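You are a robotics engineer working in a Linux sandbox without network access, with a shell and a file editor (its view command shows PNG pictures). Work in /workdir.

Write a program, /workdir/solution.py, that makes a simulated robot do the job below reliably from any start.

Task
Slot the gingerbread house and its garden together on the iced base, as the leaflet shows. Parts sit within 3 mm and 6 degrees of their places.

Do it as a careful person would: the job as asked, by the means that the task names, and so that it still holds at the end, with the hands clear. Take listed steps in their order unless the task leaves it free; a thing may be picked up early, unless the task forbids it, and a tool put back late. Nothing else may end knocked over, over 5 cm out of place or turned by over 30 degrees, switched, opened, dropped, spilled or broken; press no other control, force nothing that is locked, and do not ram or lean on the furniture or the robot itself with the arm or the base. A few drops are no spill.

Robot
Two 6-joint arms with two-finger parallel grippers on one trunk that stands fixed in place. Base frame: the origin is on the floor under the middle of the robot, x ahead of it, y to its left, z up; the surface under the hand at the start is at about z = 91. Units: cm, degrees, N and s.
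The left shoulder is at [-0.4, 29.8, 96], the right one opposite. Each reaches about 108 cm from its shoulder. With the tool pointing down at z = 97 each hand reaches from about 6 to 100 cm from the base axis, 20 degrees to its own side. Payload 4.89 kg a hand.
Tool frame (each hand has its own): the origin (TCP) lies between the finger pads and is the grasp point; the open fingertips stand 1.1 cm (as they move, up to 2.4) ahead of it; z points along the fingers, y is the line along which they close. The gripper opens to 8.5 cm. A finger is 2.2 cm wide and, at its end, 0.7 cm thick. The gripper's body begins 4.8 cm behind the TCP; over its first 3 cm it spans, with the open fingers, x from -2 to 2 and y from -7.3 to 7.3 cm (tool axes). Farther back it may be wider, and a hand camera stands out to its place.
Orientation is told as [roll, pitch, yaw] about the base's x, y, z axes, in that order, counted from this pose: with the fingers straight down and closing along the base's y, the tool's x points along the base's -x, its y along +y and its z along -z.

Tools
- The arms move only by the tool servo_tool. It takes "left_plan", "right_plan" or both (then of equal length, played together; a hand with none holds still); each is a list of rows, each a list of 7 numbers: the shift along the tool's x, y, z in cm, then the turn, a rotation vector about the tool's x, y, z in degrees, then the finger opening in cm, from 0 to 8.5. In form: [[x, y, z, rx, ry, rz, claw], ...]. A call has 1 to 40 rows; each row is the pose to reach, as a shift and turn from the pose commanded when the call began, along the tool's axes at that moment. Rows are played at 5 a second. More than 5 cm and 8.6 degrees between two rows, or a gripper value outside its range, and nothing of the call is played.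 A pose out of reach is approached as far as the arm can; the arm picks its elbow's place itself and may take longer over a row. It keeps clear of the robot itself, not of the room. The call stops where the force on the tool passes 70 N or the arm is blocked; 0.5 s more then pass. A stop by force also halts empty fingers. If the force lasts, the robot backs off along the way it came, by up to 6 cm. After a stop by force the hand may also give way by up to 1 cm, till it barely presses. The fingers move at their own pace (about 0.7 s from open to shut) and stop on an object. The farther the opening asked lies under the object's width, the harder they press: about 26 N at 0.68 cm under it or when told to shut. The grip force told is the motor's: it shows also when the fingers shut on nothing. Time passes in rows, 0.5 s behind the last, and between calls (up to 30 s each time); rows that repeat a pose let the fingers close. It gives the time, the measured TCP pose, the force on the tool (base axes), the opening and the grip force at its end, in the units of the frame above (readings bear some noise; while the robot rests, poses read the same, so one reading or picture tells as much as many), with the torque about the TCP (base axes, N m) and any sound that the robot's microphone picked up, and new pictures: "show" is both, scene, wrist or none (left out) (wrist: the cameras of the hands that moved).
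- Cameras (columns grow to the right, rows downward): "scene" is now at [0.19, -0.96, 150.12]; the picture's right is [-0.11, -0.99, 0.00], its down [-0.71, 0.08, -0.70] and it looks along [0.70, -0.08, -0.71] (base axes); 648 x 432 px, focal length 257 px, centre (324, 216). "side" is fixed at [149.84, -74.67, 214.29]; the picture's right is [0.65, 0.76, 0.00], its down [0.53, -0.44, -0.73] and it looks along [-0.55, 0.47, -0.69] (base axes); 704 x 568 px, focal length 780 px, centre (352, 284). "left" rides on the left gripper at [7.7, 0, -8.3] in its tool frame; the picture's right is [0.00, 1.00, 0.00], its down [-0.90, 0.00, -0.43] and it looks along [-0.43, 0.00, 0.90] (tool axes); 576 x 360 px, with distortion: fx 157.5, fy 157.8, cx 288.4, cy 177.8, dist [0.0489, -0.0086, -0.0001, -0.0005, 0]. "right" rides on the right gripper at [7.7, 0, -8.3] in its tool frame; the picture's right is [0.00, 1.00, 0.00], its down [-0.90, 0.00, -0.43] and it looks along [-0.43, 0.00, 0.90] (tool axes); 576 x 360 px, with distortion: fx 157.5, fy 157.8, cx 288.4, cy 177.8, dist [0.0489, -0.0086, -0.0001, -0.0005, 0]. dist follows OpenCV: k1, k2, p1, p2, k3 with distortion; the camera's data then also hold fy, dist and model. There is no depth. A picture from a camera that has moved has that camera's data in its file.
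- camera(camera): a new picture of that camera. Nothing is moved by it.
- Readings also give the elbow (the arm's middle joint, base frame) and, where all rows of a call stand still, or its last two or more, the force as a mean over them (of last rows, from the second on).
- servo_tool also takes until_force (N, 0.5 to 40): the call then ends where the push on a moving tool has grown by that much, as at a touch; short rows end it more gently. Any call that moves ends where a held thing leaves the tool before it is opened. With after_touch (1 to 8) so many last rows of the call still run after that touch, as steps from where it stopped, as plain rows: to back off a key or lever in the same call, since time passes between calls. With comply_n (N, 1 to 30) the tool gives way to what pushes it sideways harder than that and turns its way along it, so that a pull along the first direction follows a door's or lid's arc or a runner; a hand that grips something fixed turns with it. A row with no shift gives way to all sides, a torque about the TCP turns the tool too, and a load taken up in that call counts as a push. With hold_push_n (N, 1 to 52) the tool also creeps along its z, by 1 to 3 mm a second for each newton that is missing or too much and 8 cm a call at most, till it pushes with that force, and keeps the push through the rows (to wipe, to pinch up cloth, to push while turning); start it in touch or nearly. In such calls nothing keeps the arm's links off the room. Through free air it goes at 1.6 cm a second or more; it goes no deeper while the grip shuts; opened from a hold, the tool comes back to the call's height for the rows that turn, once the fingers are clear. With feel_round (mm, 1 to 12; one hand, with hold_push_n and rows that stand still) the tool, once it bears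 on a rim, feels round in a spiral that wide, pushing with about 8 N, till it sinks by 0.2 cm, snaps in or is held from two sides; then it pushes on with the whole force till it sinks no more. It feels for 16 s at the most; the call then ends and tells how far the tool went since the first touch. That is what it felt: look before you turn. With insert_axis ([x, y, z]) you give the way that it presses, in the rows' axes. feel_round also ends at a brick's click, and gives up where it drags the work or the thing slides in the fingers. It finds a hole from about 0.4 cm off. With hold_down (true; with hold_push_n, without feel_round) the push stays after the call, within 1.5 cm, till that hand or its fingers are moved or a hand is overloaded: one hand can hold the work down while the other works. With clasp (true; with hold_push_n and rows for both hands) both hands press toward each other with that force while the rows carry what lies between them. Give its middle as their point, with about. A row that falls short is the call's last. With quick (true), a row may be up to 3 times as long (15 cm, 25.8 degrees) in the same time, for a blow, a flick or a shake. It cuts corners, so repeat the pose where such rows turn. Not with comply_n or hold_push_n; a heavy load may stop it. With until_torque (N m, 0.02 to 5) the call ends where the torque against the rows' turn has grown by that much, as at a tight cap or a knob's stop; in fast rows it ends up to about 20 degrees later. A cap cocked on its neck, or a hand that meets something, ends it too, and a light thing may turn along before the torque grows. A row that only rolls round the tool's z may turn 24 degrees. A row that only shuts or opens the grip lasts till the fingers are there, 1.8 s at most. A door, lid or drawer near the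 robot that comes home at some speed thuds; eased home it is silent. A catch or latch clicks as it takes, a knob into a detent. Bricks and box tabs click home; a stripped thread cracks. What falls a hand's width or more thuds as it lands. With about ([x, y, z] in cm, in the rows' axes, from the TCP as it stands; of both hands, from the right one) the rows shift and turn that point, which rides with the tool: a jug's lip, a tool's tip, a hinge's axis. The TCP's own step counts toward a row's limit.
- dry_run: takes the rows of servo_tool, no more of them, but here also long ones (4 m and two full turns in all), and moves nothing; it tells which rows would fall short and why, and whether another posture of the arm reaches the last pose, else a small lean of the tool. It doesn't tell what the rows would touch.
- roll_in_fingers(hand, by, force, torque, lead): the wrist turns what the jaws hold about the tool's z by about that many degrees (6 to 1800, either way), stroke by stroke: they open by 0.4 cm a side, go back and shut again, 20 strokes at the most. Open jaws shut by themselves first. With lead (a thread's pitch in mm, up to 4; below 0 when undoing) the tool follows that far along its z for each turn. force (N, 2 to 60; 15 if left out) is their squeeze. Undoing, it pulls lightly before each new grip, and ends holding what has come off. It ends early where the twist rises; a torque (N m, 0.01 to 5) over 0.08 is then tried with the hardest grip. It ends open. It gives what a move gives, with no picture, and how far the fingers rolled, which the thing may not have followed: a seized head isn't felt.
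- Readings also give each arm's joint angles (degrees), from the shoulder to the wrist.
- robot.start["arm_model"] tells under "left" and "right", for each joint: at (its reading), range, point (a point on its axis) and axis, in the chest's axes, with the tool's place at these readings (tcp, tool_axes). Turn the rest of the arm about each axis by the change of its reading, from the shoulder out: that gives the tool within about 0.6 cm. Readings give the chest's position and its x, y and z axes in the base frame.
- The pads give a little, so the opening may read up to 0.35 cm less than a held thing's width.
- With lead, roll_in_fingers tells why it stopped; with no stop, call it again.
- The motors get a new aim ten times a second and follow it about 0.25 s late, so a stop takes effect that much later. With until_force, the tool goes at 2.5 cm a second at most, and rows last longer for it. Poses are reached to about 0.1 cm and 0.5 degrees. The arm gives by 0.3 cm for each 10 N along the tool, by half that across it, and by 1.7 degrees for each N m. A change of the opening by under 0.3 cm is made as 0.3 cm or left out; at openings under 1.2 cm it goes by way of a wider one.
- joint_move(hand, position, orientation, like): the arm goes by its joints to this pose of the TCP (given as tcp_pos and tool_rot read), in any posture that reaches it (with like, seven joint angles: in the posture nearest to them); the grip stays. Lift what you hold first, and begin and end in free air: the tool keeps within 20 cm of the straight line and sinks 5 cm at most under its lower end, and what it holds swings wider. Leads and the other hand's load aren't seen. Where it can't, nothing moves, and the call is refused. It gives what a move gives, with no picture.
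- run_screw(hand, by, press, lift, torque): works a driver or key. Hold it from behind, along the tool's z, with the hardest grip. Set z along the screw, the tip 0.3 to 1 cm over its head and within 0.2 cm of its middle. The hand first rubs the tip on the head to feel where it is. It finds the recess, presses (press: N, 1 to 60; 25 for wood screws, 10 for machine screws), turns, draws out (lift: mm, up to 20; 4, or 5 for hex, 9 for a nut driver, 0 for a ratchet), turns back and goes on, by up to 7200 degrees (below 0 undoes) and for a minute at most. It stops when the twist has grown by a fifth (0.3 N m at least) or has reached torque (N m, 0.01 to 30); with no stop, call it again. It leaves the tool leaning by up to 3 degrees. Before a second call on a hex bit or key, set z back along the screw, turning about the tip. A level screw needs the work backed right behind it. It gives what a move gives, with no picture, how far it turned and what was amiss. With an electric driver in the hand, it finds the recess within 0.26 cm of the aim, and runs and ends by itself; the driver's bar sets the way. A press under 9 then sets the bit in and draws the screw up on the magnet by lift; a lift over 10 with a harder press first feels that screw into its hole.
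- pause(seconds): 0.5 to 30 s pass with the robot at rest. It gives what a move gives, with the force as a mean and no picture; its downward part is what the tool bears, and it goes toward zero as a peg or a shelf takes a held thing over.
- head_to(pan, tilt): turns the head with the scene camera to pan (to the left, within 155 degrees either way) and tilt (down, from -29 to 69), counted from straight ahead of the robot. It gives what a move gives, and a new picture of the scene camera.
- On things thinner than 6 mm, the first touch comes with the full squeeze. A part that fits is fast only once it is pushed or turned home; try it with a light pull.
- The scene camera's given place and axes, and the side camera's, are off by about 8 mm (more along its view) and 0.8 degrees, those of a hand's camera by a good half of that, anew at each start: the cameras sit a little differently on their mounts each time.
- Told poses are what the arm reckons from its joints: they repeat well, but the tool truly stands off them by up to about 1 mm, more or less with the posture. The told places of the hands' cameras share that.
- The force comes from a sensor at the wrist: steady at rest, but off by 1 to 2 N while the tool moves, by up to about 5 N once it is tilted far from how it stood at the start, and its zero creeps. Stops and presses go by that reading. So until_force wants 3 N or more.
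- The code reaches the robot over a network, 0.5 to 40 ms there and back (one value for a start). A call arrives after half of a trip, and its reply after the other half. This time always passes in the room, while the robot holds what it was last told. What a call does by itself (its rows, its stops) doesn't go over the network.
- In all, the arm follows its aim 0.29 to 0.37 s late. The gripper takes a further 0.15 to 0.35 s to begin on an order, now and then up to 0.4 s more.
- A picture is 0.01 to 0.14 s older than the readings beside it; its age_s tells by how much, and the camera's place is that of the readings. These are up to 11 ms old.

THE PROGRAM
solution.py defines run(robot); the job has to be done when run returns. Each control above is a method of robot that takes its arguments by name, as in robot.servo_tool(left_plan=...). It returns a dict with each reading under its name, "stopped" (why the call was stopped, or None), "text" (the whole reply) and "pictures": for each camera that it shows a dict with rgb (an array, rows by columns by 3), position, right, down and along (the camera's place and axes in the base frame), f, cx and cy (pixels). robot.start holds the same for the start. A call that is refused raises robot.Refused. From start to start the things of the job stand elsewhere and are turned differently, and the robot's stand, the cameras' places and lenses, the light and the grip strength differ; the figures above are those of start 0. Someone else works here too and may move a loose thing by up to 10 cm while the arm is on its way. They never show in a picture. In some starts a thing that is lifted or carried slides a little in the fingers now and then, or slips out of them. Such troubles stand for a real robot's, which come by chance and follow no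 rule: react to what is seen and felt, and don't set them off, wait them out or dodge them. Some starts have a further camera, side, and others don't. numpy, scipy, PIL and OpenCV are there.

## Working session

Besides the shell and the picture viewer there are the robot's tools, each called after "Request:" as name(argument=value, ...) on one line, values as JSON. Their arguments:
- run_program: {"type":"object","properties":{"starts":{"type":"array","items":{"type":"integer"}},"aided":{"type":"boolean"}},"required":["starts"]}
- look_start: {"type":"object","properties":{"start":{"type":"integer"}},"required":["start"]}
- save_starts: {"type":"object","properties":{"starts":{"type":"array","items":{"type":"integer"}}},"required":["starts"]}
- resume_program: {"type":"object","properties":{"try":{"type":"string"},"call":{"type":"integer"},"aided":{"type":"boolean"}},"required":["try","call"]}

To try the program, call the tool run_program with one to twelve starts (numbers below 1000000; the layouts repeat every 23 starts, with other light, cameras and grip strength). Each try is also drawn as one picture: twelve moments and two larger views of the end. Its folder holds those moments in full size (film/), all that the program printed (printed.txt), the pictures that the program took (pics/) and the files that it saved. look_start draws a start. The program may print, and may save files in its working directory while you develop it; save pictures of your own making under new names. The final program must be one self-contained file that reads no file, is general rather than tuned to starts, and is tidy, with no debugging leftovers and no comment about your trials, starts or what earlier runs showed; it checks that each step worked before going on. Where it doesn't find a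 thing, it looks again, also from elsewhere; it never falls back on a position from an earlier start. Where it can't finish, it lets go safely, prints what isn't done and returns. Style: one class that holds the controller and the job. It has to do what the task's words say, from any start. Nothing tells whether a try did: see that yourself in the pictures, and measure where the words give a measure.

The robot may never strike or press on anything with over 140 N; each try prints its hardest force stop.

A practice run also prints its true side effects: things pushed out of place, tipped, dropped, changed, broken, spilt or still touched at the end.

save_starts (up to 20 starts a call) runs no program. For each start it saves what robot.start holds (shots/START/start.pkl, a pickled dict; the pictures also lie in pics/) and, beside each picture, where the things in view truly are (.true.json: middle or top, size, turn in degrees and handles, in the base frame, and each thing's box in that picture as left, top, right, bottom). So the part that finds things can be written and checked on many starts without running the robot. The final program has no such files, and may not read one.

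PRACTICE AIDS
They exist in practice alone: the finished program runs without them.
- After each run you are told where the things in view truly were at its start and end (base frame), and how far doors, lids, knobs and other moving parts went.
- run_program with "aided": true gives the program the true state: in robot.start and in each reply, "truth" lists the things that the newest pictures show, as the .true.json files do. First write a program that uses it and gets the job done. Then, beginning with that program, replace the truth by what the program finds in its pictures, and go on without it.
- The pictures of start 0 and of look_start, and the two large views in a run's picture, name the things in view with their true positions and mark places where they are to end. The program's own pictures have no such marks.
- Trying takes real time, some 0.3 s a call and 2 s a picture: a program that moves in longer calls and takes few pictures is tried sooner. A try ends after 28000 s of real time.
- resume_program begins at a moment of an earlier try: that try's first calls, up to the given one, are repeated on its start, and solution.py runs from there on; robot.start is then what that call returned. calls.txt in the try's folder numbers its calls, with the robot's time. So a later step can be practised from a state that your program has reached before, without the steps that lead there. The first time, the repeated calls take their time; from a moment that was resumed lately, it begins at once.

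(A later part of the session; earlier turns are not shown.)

```bash
cd /workdir; cat src/c_run.py src/z_debug.py; cat mk mkr lg ed.py dev.py sv.py t14.py
```

```text
def run(robot):
    GingerbreadBuilder(robot).build()


import pickle, time, traceback, copy
np.set_printoptions(suppress=True, precision=2, linewidth=170)
LOG = open('log.txt', 'w'); SNAPS = []; STATE = dict(calls=0, t=0, truth={}, depth=0)
def log(*a): print('%3d %6.1f' % (STATE['calls'], STATE['t']), ' ' * STATE['depth'], *a, file=LOG, flush=True)
class Spy:
    def __init__(self, robot): self.robot = robot; self.start = robot.start; self.Refused = robot.Refused
    def __getattr__(self, k):
        def call(**kw):
            try: r = getattr(self.robot, k)(**kw)
            except self.Refused as e: log('REFUSED', e); raise
            STATE['calls'] += 1; STATE['t'] = r['t']
            for p in (r.get('pictures') or {}).values(): p['call'] = STATE['calls']
            if 'out of reach' in r['text']: log('SHORT', r['text'].split('out of reach')[1][:130].replace('\n', ' '))
            if r.get('truth'): STATE['truth'] = r['truth']
            if r['stopped']: log('STOP', r['stopped'].replace('the force on the tool changed by as much as was asked','touch')[:150])
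            return r
        return call
def traced(name, show):
    inner = getattr(GingerbreadBuilder, name)
    def outer(self, *a, **k):
        before = (dict(self.local), dict(self.parent)); t = time.process_time(); STATE['depth'] += 1
        r = inner(self, *a, **k); STATE['depth'] -= 1
        text = show(self, r, *a, **k)
        if text is not None:
            views = [x for x in a if isinstance(x, list) and x and isinstance(x[0], SimpleNamespace)]
            tag = ''
            if views and name in ('recognise', 'measure_held', 'recognise_base', 'scan'):
                light = [SimpleNamespace(**dict(vars(v), image=None)) for v in views[0]]
                SNAPS.append(dict(what=name, args=[x for x in a if isinstance(x, str)], views=light, before=before, after=(dict(self.local), dict(self.parent)), tints=dict(self.tints), grips=dict(self.grips), truth=STATE['truth']))
                tag = '#%d' % (len(SNAPS) - 1)
            log(name + tag, *[x for x in a if isinstance(x, str)], text, '(%.0fs)' % (time.process_time() - t) if time.process_time() - t > 4 else '')
        return r
    setattr(GingerbreadBuilder, name, outer)
def where(s, n):
    if n not in s.local: return 'unknown'
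    p = s.parent[n]
    if p == 'base': return 'off place %s' % min((numbers_of(inv(PLACES[n]) @ s.local[n] @ inv(t)) for _, t in s.seats(n)), key=lambda x: norm(x[3:]))
    if p == 'board': return 'off rack %s' % numbers_of(inv(pose(RACKED[n])) @ s.local[n])
    T = s.pose_of(n); return 'mid %s yaw %.1f tilt %.1f' % (s.middle_of(n), yaw_of(T), angle(T[:3, 2], UP))
def shares(s, names, views): return [round(float(s.match(names, [v])), 2) for v in views]
traced('scan', lambda s, r, n, *a: '%.2f %s' % (r, where(s, n)))
traced('find_stick', lambda s, r, n, *a: '%.3f %s' % (r, where(s, n)))
traced('calibrate', lambda s, r, h: '%s %s' % (r, where(s, 'base')))
traced('locate_board', lambda s, r: '%s %s' % (r, numbers_of(s.pose_of('board'))))
traced('recognise_base', lambda s, r, v: '%s %s %s' % (r, where(s, 'base'), shares(s, ['base'], v)))
traced('recognise', lambda s, r, n, v: '%s %s %s' % (r, where(s, n), shares(s, [n], v)))
HOLD = {}
def picked(s, r, h, n, hold):
    HOLD[n] = hold; return '%s gap %.2f grip %.1f lean %.0f joints %s F %s' % (r, s.gaps[h], s.grips[h], angle(s.tools[h][:3, 2], -UP), s.joints[h].round(), s.forces[h])
traced('pick', picked)
traced('measure_held', lambda s, r, h, n, hold, v, reach: '%s slip %s %s' % (r, numbers_of(s.local[n] @ HOLD[n]), shares(s, [n], v)))
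traced('align', lambda s, r, h, n, w: 'foot %s turn %s F %s' % (carry(inv(w) @ s.pose_of(n), (0, 0, HANDLING[kind_of(n)].foot)) - (0, 0, HANDLING[kind_of(n)].foot), numbers_of(inv(w) @ s.pose_of(n))[3:], s.forces[h]))
traced('lower', lambda s, r, h, n, *a: 'height %.2f F %s grip %.1f' % (r, s.forces[h], s.grips[h]))
traced('set_fingers', lambda s, r, h, o: 'ask %.2f gap %.2f grip %.1f' % (o, s.gaps[h], s.grips[h]) if o not in (2, 1.8, 2.4, 3.6) else None)
traced('let_go', lambda s, r, h, n, *a: where(s, n))
traced('travel', lambda s, r, h, g: None if r else 'FAILED to %s' % g[:3, 3])
traced('look', lambda s, r, h, p, *a, **k: None if r else 'NONE at %s' % np.array(p))
traced('place', lambda s, r, h, n: '%s lean %.0f joints %s' % (r, angle(s.tools[h][:3, 2], -UP), s.joints[h].round()))
traced('set_down', lambda s, r, h, n, o: where(s, n))
traced('way_in', lambda s, r, n, seat, aside: '%d stages aside %s %s' % (len(r), aside, [where(s, x) for x in SUPPORTS[n]]) if n in SUPPORTS else None)
traced('assemble', lambda s, r, n, k: '==== %s' % r)
traced('inspect', lambda s, r: '%s' % r)
STATES = {}; RESUME = None
_assemble = GingerbreadBuilder.assemble
def assemble(self, name, attempts):
    STATES.setdefault(name, (STATE['calls'], dict(self.local), dict(self.parent), dict(self.tints), dict(self.openings)))
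    pickle.dump(STATES, open('states.pkl', 'wb'))
    return _assemble(self, name, attempts)
GingerbreadBuilder.assemble = assemble
def resumed(robot):
    name, (calls, local, parent, tints, openings) = pickle.loads(RESUME)
    r = robot.servo_tool(left_plan=[[0] * 6 + [openings['left']]], right_plan=[[0] * 6 + [openings['right']]], show='wrist')
    spy = Spy(robot); spy.start = r; STATE['calls'] = calls + 1
    b = GingerbreadBuilder(spy); b.local, b.parent, b.tints, b.openings = local, parent, tints, openings
    b.survey = lambda: True; todo = list(PLACES)[list(PLACES).index(name):]; inner = b.assemble
    b.assemble = lambda n, k: inner(n, k) if n in todo or len(STATES) >= len(todo) else True
    return b
def run(robot):
    b = resumed(robot) if RESUME else GingerbreadBuilder(Spy(robot))
    try: b.build()
    except Exception: log(traceback.format_exc()); print(traceback.format_exc()[-600:])
    pickle.dump(dict(snaps=SNAPS, start=b.robot.start), open('snaps.pkl', 'wb'))
    print('cpu %.0f' % time.process_time())
#!/bin/bash
cd /workdir
if [ "$1" = final ]; then cat src/a_model.py src/b_job.py src/b2_job.py src/c_run.py > solution.py
else cat src/a_model.py src/b_job.py src/b2_job.py src/c_run.py src/${1:-z_debug}.py > solution.py; fi
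python3 -c "import solution"
#!/usr/bin/env python3
# mkr RUN "part name": build solution.py that resumes at that part; prints the call number
import sys,pickle,os,glob
os.system('/workdir/mk')
S=pickle.load(open(glob.glob(f'/workdir/runs/{sys.argv[1]}')[0]+'/states.pkl','rb'))[sys.argv[2]]
open('/workdir/solution.py','a').write('RESUME = %r\n'%pickle.dumps((sys.argv[2],S))); print('call',S[0])
#!/bin/bash
# lg RUN from to
awk -v a=${2:-0} -v b=${3:-99999} '$1>=a && $1<=b' runs/$1/log.txt | grep -v "recognise_base.* True\|STOP.*touch\|  scan#\|find_stick" | sed 's/  */ /g; s/\[ /[/g; s/^ *\([0-9]*\) [0-9.]*/\1/' | cut -c1-150
import re
def sub(f,old,new,n=1):
    p=f'/workdir/src/{f}.py'; s=open(p).read()
    assert s.count(old)>=1,('missing',old)
    assert n==0 or s.count(old)==n,(s.count(old),old)
    open(p,'w').write(s.replace(old,new))
def method(f,name,new):
    """replace a def (method or function) up to the next def/decorator/section at the same depth"""
    p=f'/workdir/src/{f}.py'; s=open(p).read()
    m=re.search(r'^( *)def '+name+r'\(',s,re.M); ind=m.group(1)
    e=re.search(r'\n+(?= {0,%d}[^ \n])'%len(ind),s[m.end():])
    end=m.end()+e.start() if e else len(s.rstrip('\n'))
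    open(p,'w').write(s[:m.start()]+new.strip('\n')+s[end:])
import sys,glob,pickle,importlib,time
import numpy as np, cv2
from types import SimpleNamespace
sys.path.insert(0,'/workdir')
src=''.join(open(f'/workdir/src/{f}.py').read() for f in ('a_model','b_job','b2_job'))
exec(compile(src,'core','exec'),globals())
from util import truth,start,load
from mont import mont
np.set_printoptions(suppress=True,precision=2,linewidth=170)
def survey(path):
    d=pickle.load(open(glob.glob(f'/workdir/runs/{path}')[0]+'/survey.pkl','rb'))
    b=GingerbreadBuilder(SimpleNamespace(start=d['start'])); b.local=d['local']; b.parent=d['parent']
    for _,v in d['views']: v.image=v.lens['rgb'].astype(np.float32)
    return b,d['views']
def overlay(b,v,names,reach=2,s=2,gain=1.0,crop=None,wire=False):
    im=cv2.resize(np.clip(v.image[:,:,::-1]*gain,0,255).astype(np.uint8),None,fx=s,fy=s,interpolation=cv2.INTER_CUBIC)
    allp=[]
    for n in names:
        tc=inv(b.pose_of(v.camera,v))@b.pose_of(n,v)
        if wire:
            for p in b.pieces_of(n,v):
                X=carry(tc,p.points); X=X[X[:,2]>0.5]
                for q in project(v.lens,X): cv2.circle(im,tuple(((q+.5)*s-.5).round().astype(int).tolist()),0,(0,255,255),-1); allp.append(q)
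            continue
        e=b.edges(n,v,reach)
        if not e: continue
        P=project(v.lens,carry(tc,e.points)); err=b.edge_errors(e)
        for p,q,r in zip(P,e.pixels,err):
            a=tuple(((p+.5)*s-.5).round().astype(int).tolist()); c=tuple(((q+.5)*s-.5).round().astype(int).tolist())
            cv2.line(im,a,c,(255,0,255),1); cv2.circle(im,a,0 if s<3 else 1,(0,255,0) if abs(r)<.8 else (0,0,255),-1); allp.append(p)
    if crop and allp:
        c=((np.min(allp,0)+np.max(allp,0))/2*s).astype(int); h=crop*s//2
        im=cv2.copyMakeBorder(im,h,h,h,h,0)[c[1]:c[1]+2*h,c[0]:c[0]+2*h]
    return im
def showmaps(v):
    m=colour_maps(v.image); im=np.zeros_like(v.image)
    for k,c in dict(ginger=(0,100,200),green=(0,255,0),pink=(255,0,255),red=(0,0,255),yellow=(0,255,255),hole=(255,100,0),white=(50,50,50)).items(): im+=m[k][...,None]*np.array(c,np.float32)
    return im.clip(0,255).astype(np.uint8)
_cache={}
def snap(run,i,when='after'):
    if run not in _cache: _cache[run]=pickle.load(open(glob.glob(f'/workdir/runs/{run}')[0]+'/snaps.pkl','rb'))
    d=_cache[run]; s=d['snaps'][i]
    b=GingerbreadBuilder(SimpleNamespace(start=d['start'])); b.local,b.parent=map(dict,s[when]); b.tints=s['tints']; b.grips=dict(s.get('grips',{'left':5,'right':5}))
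    for v in s['views']: v.image=v.lens['rgb'].astype(np.float32)
    if s['views']: b.tools=dict(s['views'][-1].tools); b.gaps=dict(s['views'][-1].gaps); b.joints={h:joints_for(h,b.tools[h]) for h in SIDES}
    return b,s['views'],s
def around(b,v,names,centre,crop=130,s=4,gain=1.2,reach=2,wire=False):
    im=overlay(b,v,names,reach,s,gain,None,wire)
    c=((project(v.lens,carry(inv(b.pose_of(v.camera,v)),centre))+.5)*s).astype(int); h=crop*s//2
    c=np.clip(c,0,im.shape[1::-1])
    return cv2.copyMakeBorder(im,h,h,h,h,0)[c[1]:c[1]+2*h,c[0]:c[0]+2*h]
def mid(b,n,v): return carry(b.pose_of(n,v)@inv(b.pose_of(n)),b.middle_of(n))
from dev import *
run=sys.argv[1]; ims=[]; lab=[]
crop=int(sys.argv[2]); s=max(2,round(600/crop))
for i in sys.argv[3:]:
    b,V,S=snap(run,int(i.rstrip('w'))); n=S['args'][-1] if S['args'] else 'base'
    for v in V:
        ims.append(around(b,v,[n,'base'] if S['what']=='measure_held' else [n],mid(b,n,v),crop,s,wire=i.endswith('w'))); lab.append(f"{i} {n} {v.camera[0]}{v.lens['call']}")
mont(ims,'pics/a.png',3,1,lab)
from dev import *
for run,ids in (('019_start14',(98,100,102,104)),('019_start20',(94,96,98)),('019_start8',(87,100,77,79))):
  for i in ids:
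    b,V,S=snap(run,i,'before'); hand,n=S['args']; b.put('mast',SAME); hold=inv(b.local[n]); t=time.time()
    r=b.measure_held(hand,n,hold,V,12 if len(V)>2 else 4)
    seat=min((s for _,s in b.seats(n)),key=lambda s:norm(b.over_place(n,s,0)-b.pose_of(n)))
    print(run,i,n,r,numbers_of(b.local[n]@hold),[round(b.match([n],[v]),2) for v in V],[round(b.match(['base'],[v]),2) for v in V],'tilt %.1f'%angle(b.pose_of('base')[:3,2],UP),
      [numbers_of(inv(b.over_place(n,SAME,0))@p)[[0,2]].round(2).tolist() for p in b.way_in(n,seat,np.zeros(2))],'%.1fs'%(time.time()-t))
```

```bash
cd /workdir; ./lg 024_start8 690 912; echo; ./lg 024_start20 800 1030
```

```text
695 recognise#130 red lollipop True mid [78.21 -23.34 94.44] yaw 6.4 tilt 30.8 [0.95, 0.87, 0.56] 
700 set_fingers right ask 1.92 gap 2.20 grip 7.6 
701 pick right red lollipop True gap 2.20 grip 7.2 lean 0 joints [3. 36. 62. 98. 90. 34.] F [2.85 0.11 -0.45] 
708 measure_held#132 right red lollipop True slip [0.05 -0.03 -0.05 0.54 -0.98 1.02] [0.64, 0.07, 0.36] (5s)
711 measure_held#134 right red lollipop False slip [0.05 -0.03 -0.05 0.54 -0.98 1.02] [0.3, 0.22] 
711 measure_held#136 right red lollipop False slip [0.05 -0.03 -0.05 0.54 -0.98 1.02] [0.3, 0.22] 
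711 place right red lollipop False lean 30 joints [18. 38. 64. 105. 60. -124.] (11s)
719 align right red lollipop foot [0. -0. -0.02] turn [-0.29 0.26 0.01] F [2.39 -0.09 0.54] 
721 lower right red lollipop height 0.06 F [2.6 0. 1.3] grip 8.0 
723 let_go right red lollipop mid [78.22 -23.23 94.5 ] yaw 6.6 tilt 30.6 
723 set_down right red lollipop mid [78.22 -23.23 94.5 ] yaw 6.6 tilt 30.6 
729 recognise#138 red lollipop True mid [77.96 -23.21 94.52] yaw 7.5 tilt 34.4 [0.88, 0.54, 0.56] 
734 set_fingers right ask 1.92 gap 2.24 grip 8.2 
735 pick right red lollipop True gap 2.24 grip 8.7 lean 0 joints [4. 35. 63. 98. 90. 19.] F [2.58 -0.14 -0.22] 
742 measure_held#140 right red lollipop False slip [-0. 0. 0. -0. -0. 0.] [0.78, 0.06, 0.28] (5s)
747 measure_held#142 right red lollipop True slip [-0. 0.01 0.04 0.5 0.26 -0.77] [0.67, 0.14, 0.3] (5s)
750 measure_held#144 right red lollipop False slip [-0. 0.01 0.04 0.5 0.26 -0.77] [0.22, 0.25] 
750 measure_held#146 right red lollipop True slip [-0.16 0.03 0.23 2.34 0.92 -3.66] [0.12, 0.42] 
752 align right red lollipop foot [-0.01 -0.02 -0.04] turn [0.05 -0.09 -0.12] F [1.43 -0.24 0.06] 
756 lower right red lollipop height 0.06 F [1.66 0.03 0.55] grip 7.8 
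760 let_go right red lollipop base off place [-0.09 -0.27 0.15 0.1 0.03 -0.12] 
760 place right red lollipop True lean 33 joints [15. 36. 64. 102. 57. -125.] (17s)
768 recognise#148 red lollipop False off place [-0.27 0.08 -0.06 -0.25 0.11 0.21] [0.15, 0.04, 0.0] 
774 recognise#150 red lollipop False off place [-0.03 -0.03 -0.48 -0.75 -0.95 0.31] [0.15, 0.19, 0.0] 
780 recognise#152 red lollipop False off place [-0.36 0.07 -0.01 0.66 -0.8 -0.01] [0.07, 0.04, 0.15] 
806 recognise#155 red lollipop True mid [70.14 7.68 95.49] yaw 22.0 tilt 80.3 [0.67, 0.77, 0.89] 
812 set_fingers left ask 1.92 gap 2.17 grip 5.6 
813 pick left red lollipop True gap 2.17 grip 5.4 lean 15 joints [21. 46. 43. 76. 96. 157.] F [1.78 -1.4 -1.38] 
820 measure_held#157 left red lollipop True slip [-0.05 0.01 0.1 -0.27 -0.33 -1.25] [0.79, 0.46, 0.57] 
823 measure_held#159 left red lollipop True slip [-0.02 0. 0.05 0.43 -0.58 -1.52] [0.77, 0.44] 
829 align left red lollipop foot [0.03 0.01 0.12] turn [0.27 0.04 0.15] F [0.99 0.98 -1.15] 
831 lower left red lollipop height -0.10 F [0.17 1.92 -0.1 ] grip 5.2 
835 let_go left red lollipop base off place [-0.05 -0.05 -0.06 -0.09 -0.31 0.07] 
835 place left red lollipop True lean 66 joints [-1. 54. 40. 41. 42. 50.] (6s)
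842 recognise#161 red lollipop True off place [-0.02 -0.05 0.09 1.56 -1.06 -1.37] [0.77, 0.98, 0.6] 
842 assemble red lollipop ==== True (99s)
849 recognise#163 yellow lollipop True mid [48.12 9.53 93.1 ] yaw 24.3 tilt 78.8 [0.58, 0.69, 0.79] 
858 recognise#165 yellow lollipop True mid [48.12 9.55 93.12] yaw 25.9 tilt 79.4 [0.56, 0.68, 0.7] 
867 recognise#167 yellow lollipop True mid [48.09 9.54 93.09] yaw 25.0 tilt 79.5 [0.58, 0.71, 0.71] 
876 recognise#169 yellow lollipop True mid [48.12 9.54 93.14] yaw 25.8 tilt 79.6 [0.54, 0.69, 0.76] 
885 recognise#171 yellow lollipop True mid [48.09 9.54 93.15] yaw 24.9 tilt 77.8 [0.59, 0.65, 0.73] 
891 set_fingers left ask 1.92 gap 2.20 grip 6.4 
892 pick left yellow lollipop True gap 2.20 grip 6.4 lean 30 joints [18. 0. 127. 155. 77. -23.] F [1.6 0.14 -0.63] 
892 place left yellow lollipop False lean 30 joints [18. 0. 127. 155. 77. -23.] 
900 align left yellow lollipop foot [0.04 -0. -0.05] turn [0.16 -0.13 0.14] F [1.42 -1.33 0.42] 
903 lower left yellow lollipop height 0.22 F [2.2 -2. 1.9] grip 7.0 
905 let_go left yellow lollipop mid [36.96 4.23 92.07] yaw 146.1 tilt 79.8 
905 set_down left yellow lollipop mid [36.96 4.23 92.07] yaw 146.1 tilt 79.8 
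911 recognise#173 yellow lollipop True mid [37.04 4.07 91.93] yaw -24.8 tilt 79.6 [0.63, 0.54, 0.73] 
912 assemble yellow lollipop ==== False (19s)

804 align left red lollipop foot [-0.01 -0.02 -0.03] turn [-0.32 -0.38 0.43] F [-1.68 0.26 -0.95] 
808 lower left red lollipop height 0.90 F [-1.22 0.26 0.48] grip 6.7 
812 measure_held#150 left red lollipop True slip [-0.35 0.03 0.33 0.5 8.03 -3.35] [0.84, 1.0] 
818 align left red lollipop foot [0. -0.06 -0.11] turn [-0.1 -0.26 0.34] F [-1.96 -0.38 -1.08] 
822 lower left red lollipop height 0.86 F [-2.11 -0.66 0.8 ] grip 5.7 
826 measure_held#152 left red lollipop True slip [-0.36 0.02 0.29 0.65 10.74 -1.86] [1.0, 0.97] 
832 align left red lollipop foot [0.03 0.05 0.04] turn [-0.42 0.1 -0.13] F [-1.91 -0.12 -1.1 ] 
836 lower left red lollipop height 0.92 F [-1.76 -0.01 -1.34] grip 6.2 
840 measure_held#154 left red lollipop True slip [-0.3 0.03 0.23 0.23 9.59 -2.85] [0.96, 0.96] 
846 align left red lollipop foot [0.03 0.07 0.03] turn [-0.02 0.05 -0.09] F [-2.19 -0.11 -1.4 ] 
849 lower left red lollipop height 0.90 F [-2.15 -0.41 -0.4 ] grip 6.0 
853 measure_held#156 left red lollipop True slip [-0.29 0.02 0.25 0.47 8.99 -2.33] [0.65, 1.0] 
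854 align left red lollipop foot [0.01 -0.01 -0.03] turn [0.22 0.39 0.04] F [-1.91 -0.15 -1.57] 
857 lower left red lollipop height 0.98 F [-2.13 -0.23 -1.52] grip 6.1 
861 measure_held#158 left red lollipop True slip [-0.26 0.01 0.24 0.59 7.86 -0.46] [0.75, 0.9] 
867 align left red lollipop foot [0.02 0.06 0.11] turn [0.13 -0.18 -0.33] F [-2.21 -0.4 -1.26] 
870 lower left red lollipop height 0.98 F [-2.12 -0.53 -0.47] grip 6.0 
874 measure_held#160 left red lollipop True slip [-0.25 0.01 0.23 0.4 7.48 -2.01] [0.59, 0.97] 
880 align left red lollipop foot [-0.03 -0.05 0.01] turn [-0.12 -0.63 -0.4 ] F [-1.94 -0.13 -1.26] 
884 lower left red lollipop height 0.92 F [-2.22 -0.71 0.15] grip 5.6 
888 measure_held#162 left red lollipop True slip [-0.27 0.01 0.26 0.48 7.27 -1.51] [0.96, 0.97] 
893 align left red lollipop foot [0. 0.01 -0.02] turn [0.16 0.18 -0.41] F [-2.02 -0.12 -1.42] 
897 lower left red lollipop height 0.89 F [-2.44 -0.14 -0.86] grip 5.6 
901 measure_held#164 left red lollipop True slip [-0.3 0.01 0.25 0.54 6.77 -2.2 ] [0.88, 0.97] 
902 align left red lollipop foot [0. 0.02 -0.06] turn [-0.05 -0. 0.19] F [-2.53 0.07 -1.11] 
905 lower left red lollipop height 0.83 F [-2.26 0.06 -1.15] grip 5.6 
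909 measure_held#166 left red lollipop True slip [-0.27 0.01 0.2 0.41 6.91 -1.13] [0.81, 1.0] 
915 align left red lollipop foot [0.03 -0.01 0.01] turn [-0.06 -0.11 0.17] F [-2.68 -0.04 -1.43] 
918 lower left red lollipop height 0.95 F [-2.39 -0.14 -0.28] grip 5.6 
922 measure_held#168 left red lollipop True slip [-0.27 0. 0.21 0.32 6.47 -1.92] [0.9, 0.97] 
924 align left red lollipop foot [0.01 -0.01 0.02] turn [0.35 0.07 0.14] F [-2.17 0.07 -1.33] 
926 lower left red lollipop height 0.89 F [-2.6 -0.1 0.1] grip 5.3 
927 place left red lollipop False lean 57 joints [26. 30. 77. 50. 103. -32.] (30s)
935 align left red lollipop foot [-0. 0. 0.13] turn [0.06 0.29 -0.02] F [-0.83 0.53 -0.81] 
937 lower left red lollipop height -0.10 F [-1.11 -2.19 -0.37] grip 5.0 
939 let_go left red lollipop mid [48.25 5.66 91.75] yaw 17.7 tilt 81.5 
939 set_down left red lollipop mid [48.25 5.66 91.75] yaw 17.7 tilt 81.5 
945 recognise#170 red lollipop True mid [47.94 5.72 91.85] yaw 14.4 tilt 81.3 [0.93, 0.87, 0.84] 
951 set_fingers right ask 1.92 gap 2.28 grip 8.3 
952 pick right red lollipop True gap 2.28 grip 8.7 lean 15 joints [29. 17. 99. 119. 75. 104.] F [0.59 -0.36 -0.22] 
960 measure_held#172 right red lollipop False slip [0. -0. 0. -0. -0. -0.] [0.29, 0.25, 0.12] (5s)
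965 measure_held#174 right red lollipop False slip [0. -0. 0. -0. -0. -0.] [0.08, 0.24, 0.11] (5s)
965 place right red lollipop False lean 69 joints [44. 25. 124. 217. 80. -7.] (13s)
969 align right red lollipop foot [0.02 -0.01 0.08] turn [0.01 -0.04 0.09] F [0.7 -0.08 0.16] 
971 lower right red lollipop height 0.07 F [1.9 -0.6 0.7] grip 7.2 
973 let_go right red lollipop mid [47.91 5.73 91.92] yaw 14.4 tilt 81.3 
973 set_down right red lollipop mid [47.91 5.73 91.92] yaw 14.4 tilt 81.3 
980 recognise#176 red lollipop True mid [48.02 1.79 91.84] yaw -13.3 tilt 81.4 [0.94, 0.9, 0.67] 
986 set_fingers left ask 1.92 gap 2.28 grip 7.9 
987 pick left red lollipop True gap 2.28 grip 7.9 lean 0 joints [28. 14. 101. 114. 90. -77.] F [-0.56 1.59 -2.2 ] 
995 measure_held#178 left red lollipop True slip [-0.09 0.01 -0. -0.34 2.18 -0.69] [1.0, 0.8, 0.48] (4s)
998 measure_held#180 left red lollipop True slip [-0.2 0. 0.15 0.17 1.54 0.57] [0.13, 0.77] 
1004 align left red lollipop foot [0.03 0.04 -0.1 ] turn [-0.2 0.09 0.05] F [-3.74 -0.13 -0.68] 
1008 lower left red lollipop height 0.93 F [-3.72 0.01 4.25] grip 7.3 
1012 measure_held#182 left red lollipop True slip [-0.13 0. 0.07 0.16 1.37 1.17] [0.47, 0.62] 
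1014 align left red lollipop foot [-0.01 0. -0.13] turn [-0.07 -0.12 -0.61] F [-3.59 -0.19 -0.54] 
1016 lower left red lollipop height -0.08 F [-3.55 -0.11 0.51] grip 7.7 
1020 let_go left red lollipop base off place [-0.06 0. -0.07 0.09 -0.13 -0.6 ] 
1020 place left red lollipop True lean 78 joints [38. 45. 64. 32. 120. 0.] (11s)
1028 recognise#184 red lollipop True off place [-0.39 -0.12 -0.02 1.84 -1.27 -0.63] [0.95, 0.79, 0.85] 
1029 assemble red lollipop ==== False (126s)
```

```bash
cd /workdir; ./lg 024_start20 760 804; python3 sv.py 024_start20 90 150 168 172 184 180
```

```text
760 pick left red lollipop True gap 2.20 grip 5.9 lean 15 joints [34. 19. 92. 103. 102. 125.] F [0.2 0.56 -0.86] 
768 measure_held#142 left red lollipop True slip [-0.27 0.02 0.19 1.6 8.12 0.48] [0.8, 0.64, 0.94] (4s)
771 measure_held#144 left red lollipop True slip [-0.37 0.04 0.28 0.6 9.78 -2.24] [0.71, 0.97] 
777 align left red lollipop foot [-0.04 0.02 -0.02] turn [-0.6 0.26 -0.27] F [-1.59 0.22 -1. ] 
781 lower left red lollipop height 0.96 F [-1.62 0.04 -0.98] grip 6.3 
785 measure_held#146 left red lollipop True slip [-0.35 0.03 0.31 0.42 8.21 -3.16] [0.69, 0.96] 
790 align left red lollipop foot [0.02 0.01 0.06] turn [-0.27 -0.19 0.16] F [-1.67 -0.05 -1.31] 
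794 lower left red lollipop height 0.92 F [-1.64 -0.38 0.37] grip 6.2 
798 measure_held#148 left red lollipop True slip [-0.34 0.03 0.31 0.37 7.4 -3.18] [0.93, 0.93] 
804 align left red lollipop foot [-0.01 -0.02 -0.03] turn [-0.32 -0.38 0.43] F [-1.68 0.26 -0.95] 
```

View /workdir/pics/a.png

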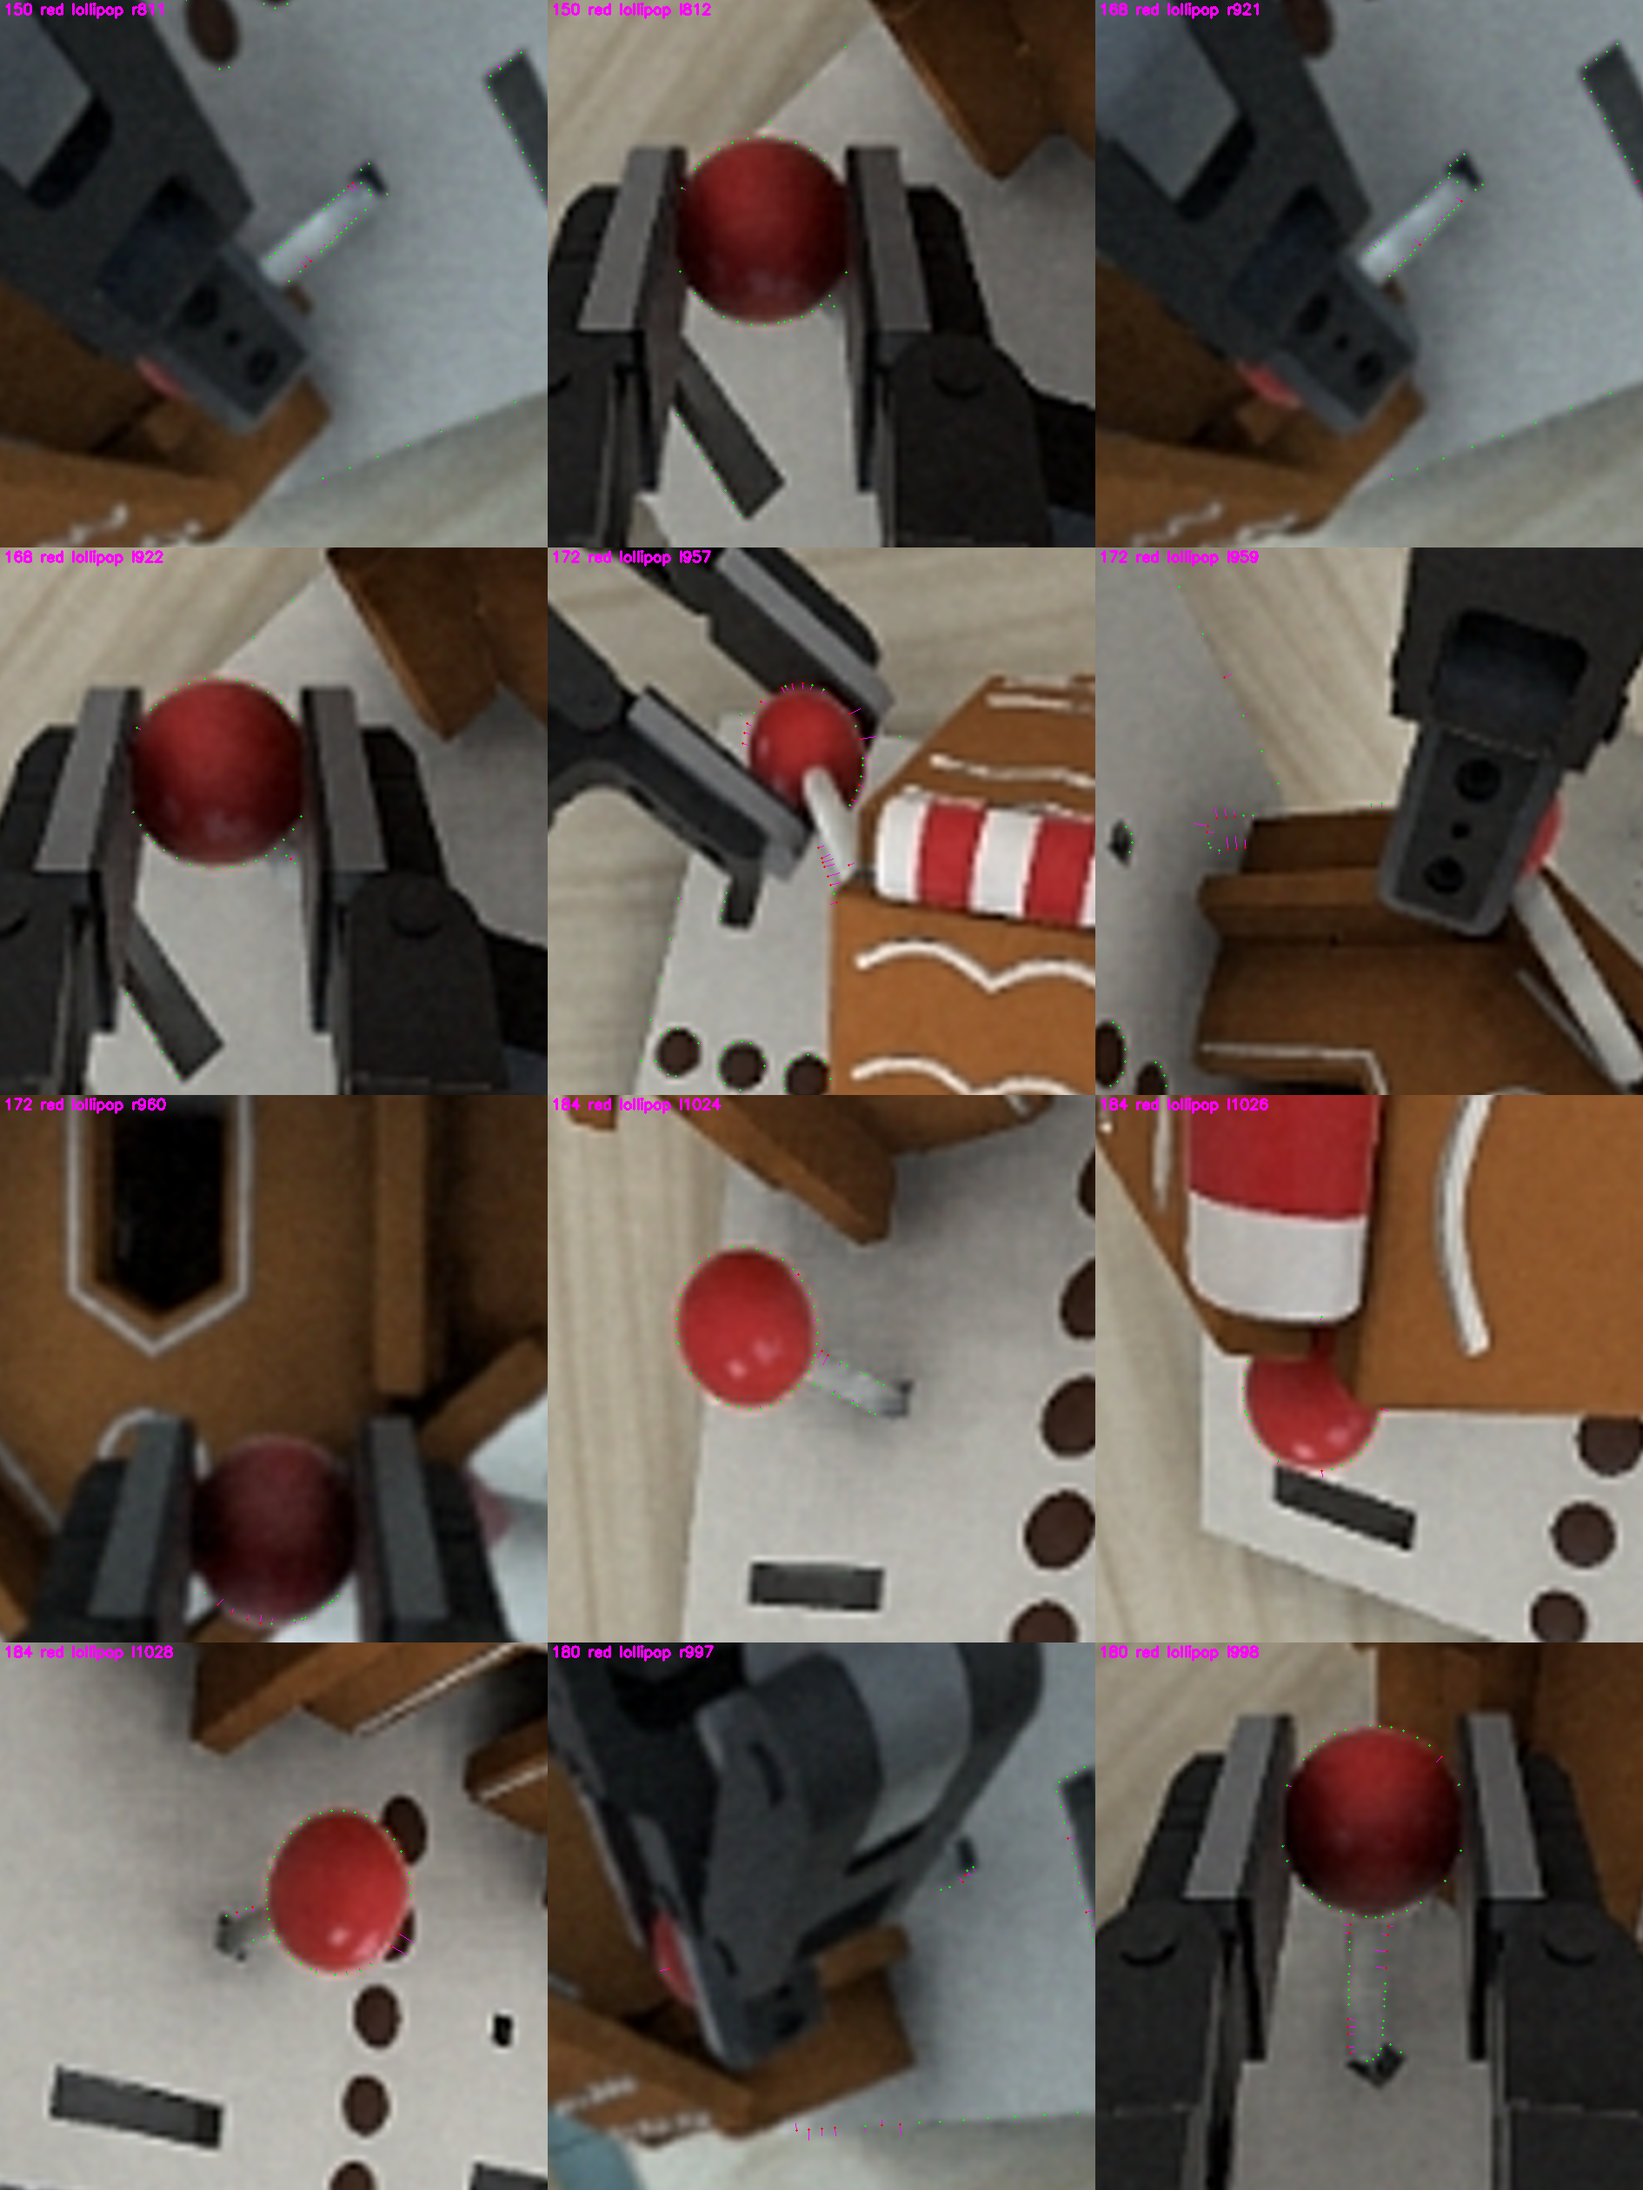

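```bash
cd /workdir; for r in runs/02[0-4]_* runs/01[7-9]_*; do echo "$r: $(grep -E "(pick|lower|place|recognise#).*lollipop" $r/log.txt | awk '{ if ($3=="pick") printf " | pick %s gap%s lean%s:", $5,$9,$13; else if ($3=="lower") printf " %s", $8; else if ($3=="place") printf " [%s lean %s]", $7,$9; }')"; done; python3 sv.py 024_start20 110 170 176
```

```text
runs/020_start14: 
runs/021_start8: 
runs/022_start8: 
runs/023_start3: 
runs/024_start14:  | pick red gap2.24 lean0: 0.90 -0.24 [True lean 29] | pick yellow gap2.21 lean15: -0.10 [True lean 66]
runs/024_start20:  | pick red gap2.24 lean0: [False lean 32] | pick red gap2.20 lean15: 0.99 0.91 0.94 0.92 0.88 0.90 0.92 0.87 0.79 0.88 0.92 0.81 0.61 [False lean 62] 0.10 | pick red gap2.20 lean15: 0.96 0.92 0.90 0.86 0.92 0.90 0.98 0.98 0.92 0.89 0.83 0.95 0.89 [False lean 57] -0.10 | pick red gap2.28 lean15: [False lean 69] 0.07 | pick red gap2.28 lean0: 0.93 -0.08 [True lean 78]
runs/024_start3:  | pick red gap2.25 lean15: -0.04 [True lean 62] | pick yellow gap2.25 lean15: -0.12 [True lean 60]
runs/024_start8:  | pick red gap2.20 lean0: 0.95 0.97 0.95 0.88 0.89 0.81 0.83 0.91 0.90 0.90 0.91 0.86 0.94 [False lean 11] -0.18 | pick red gap2.20 lean0: [False lean 30] 0.06 | pick red gap2.24 lean0: 0.06 [True lean 33] | pick red gap2.17 lean15: -0.10 [True lean 66] | pick yellow gap2.20 lean30: [False lean 30] 0.22
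runs/017_start12:  | pick red gap2.24 lean15: -0.06 [True lean 66] | pick yellow gap2.21 lean0: [False lean 0] -0.07 | pick yellow gap2.21 lean15: -0.01 [True lean 67]
runs/017_start3: 
runs/018_start12: 
runs/019_start14: 
runs/019_start20: 
runs/019_start3: 
runs/019_start8: grep: runs/020_start14/log.txt: No such file or directory
grep: runs/021_start8/log.txt: No such file or directory
grep: runs/022_start8/log.txt: No such file or directory
grep: runs/023_start3/log.txt: No such file or directory
grep: runs/018_start12/log.txt: No such file or directory
```

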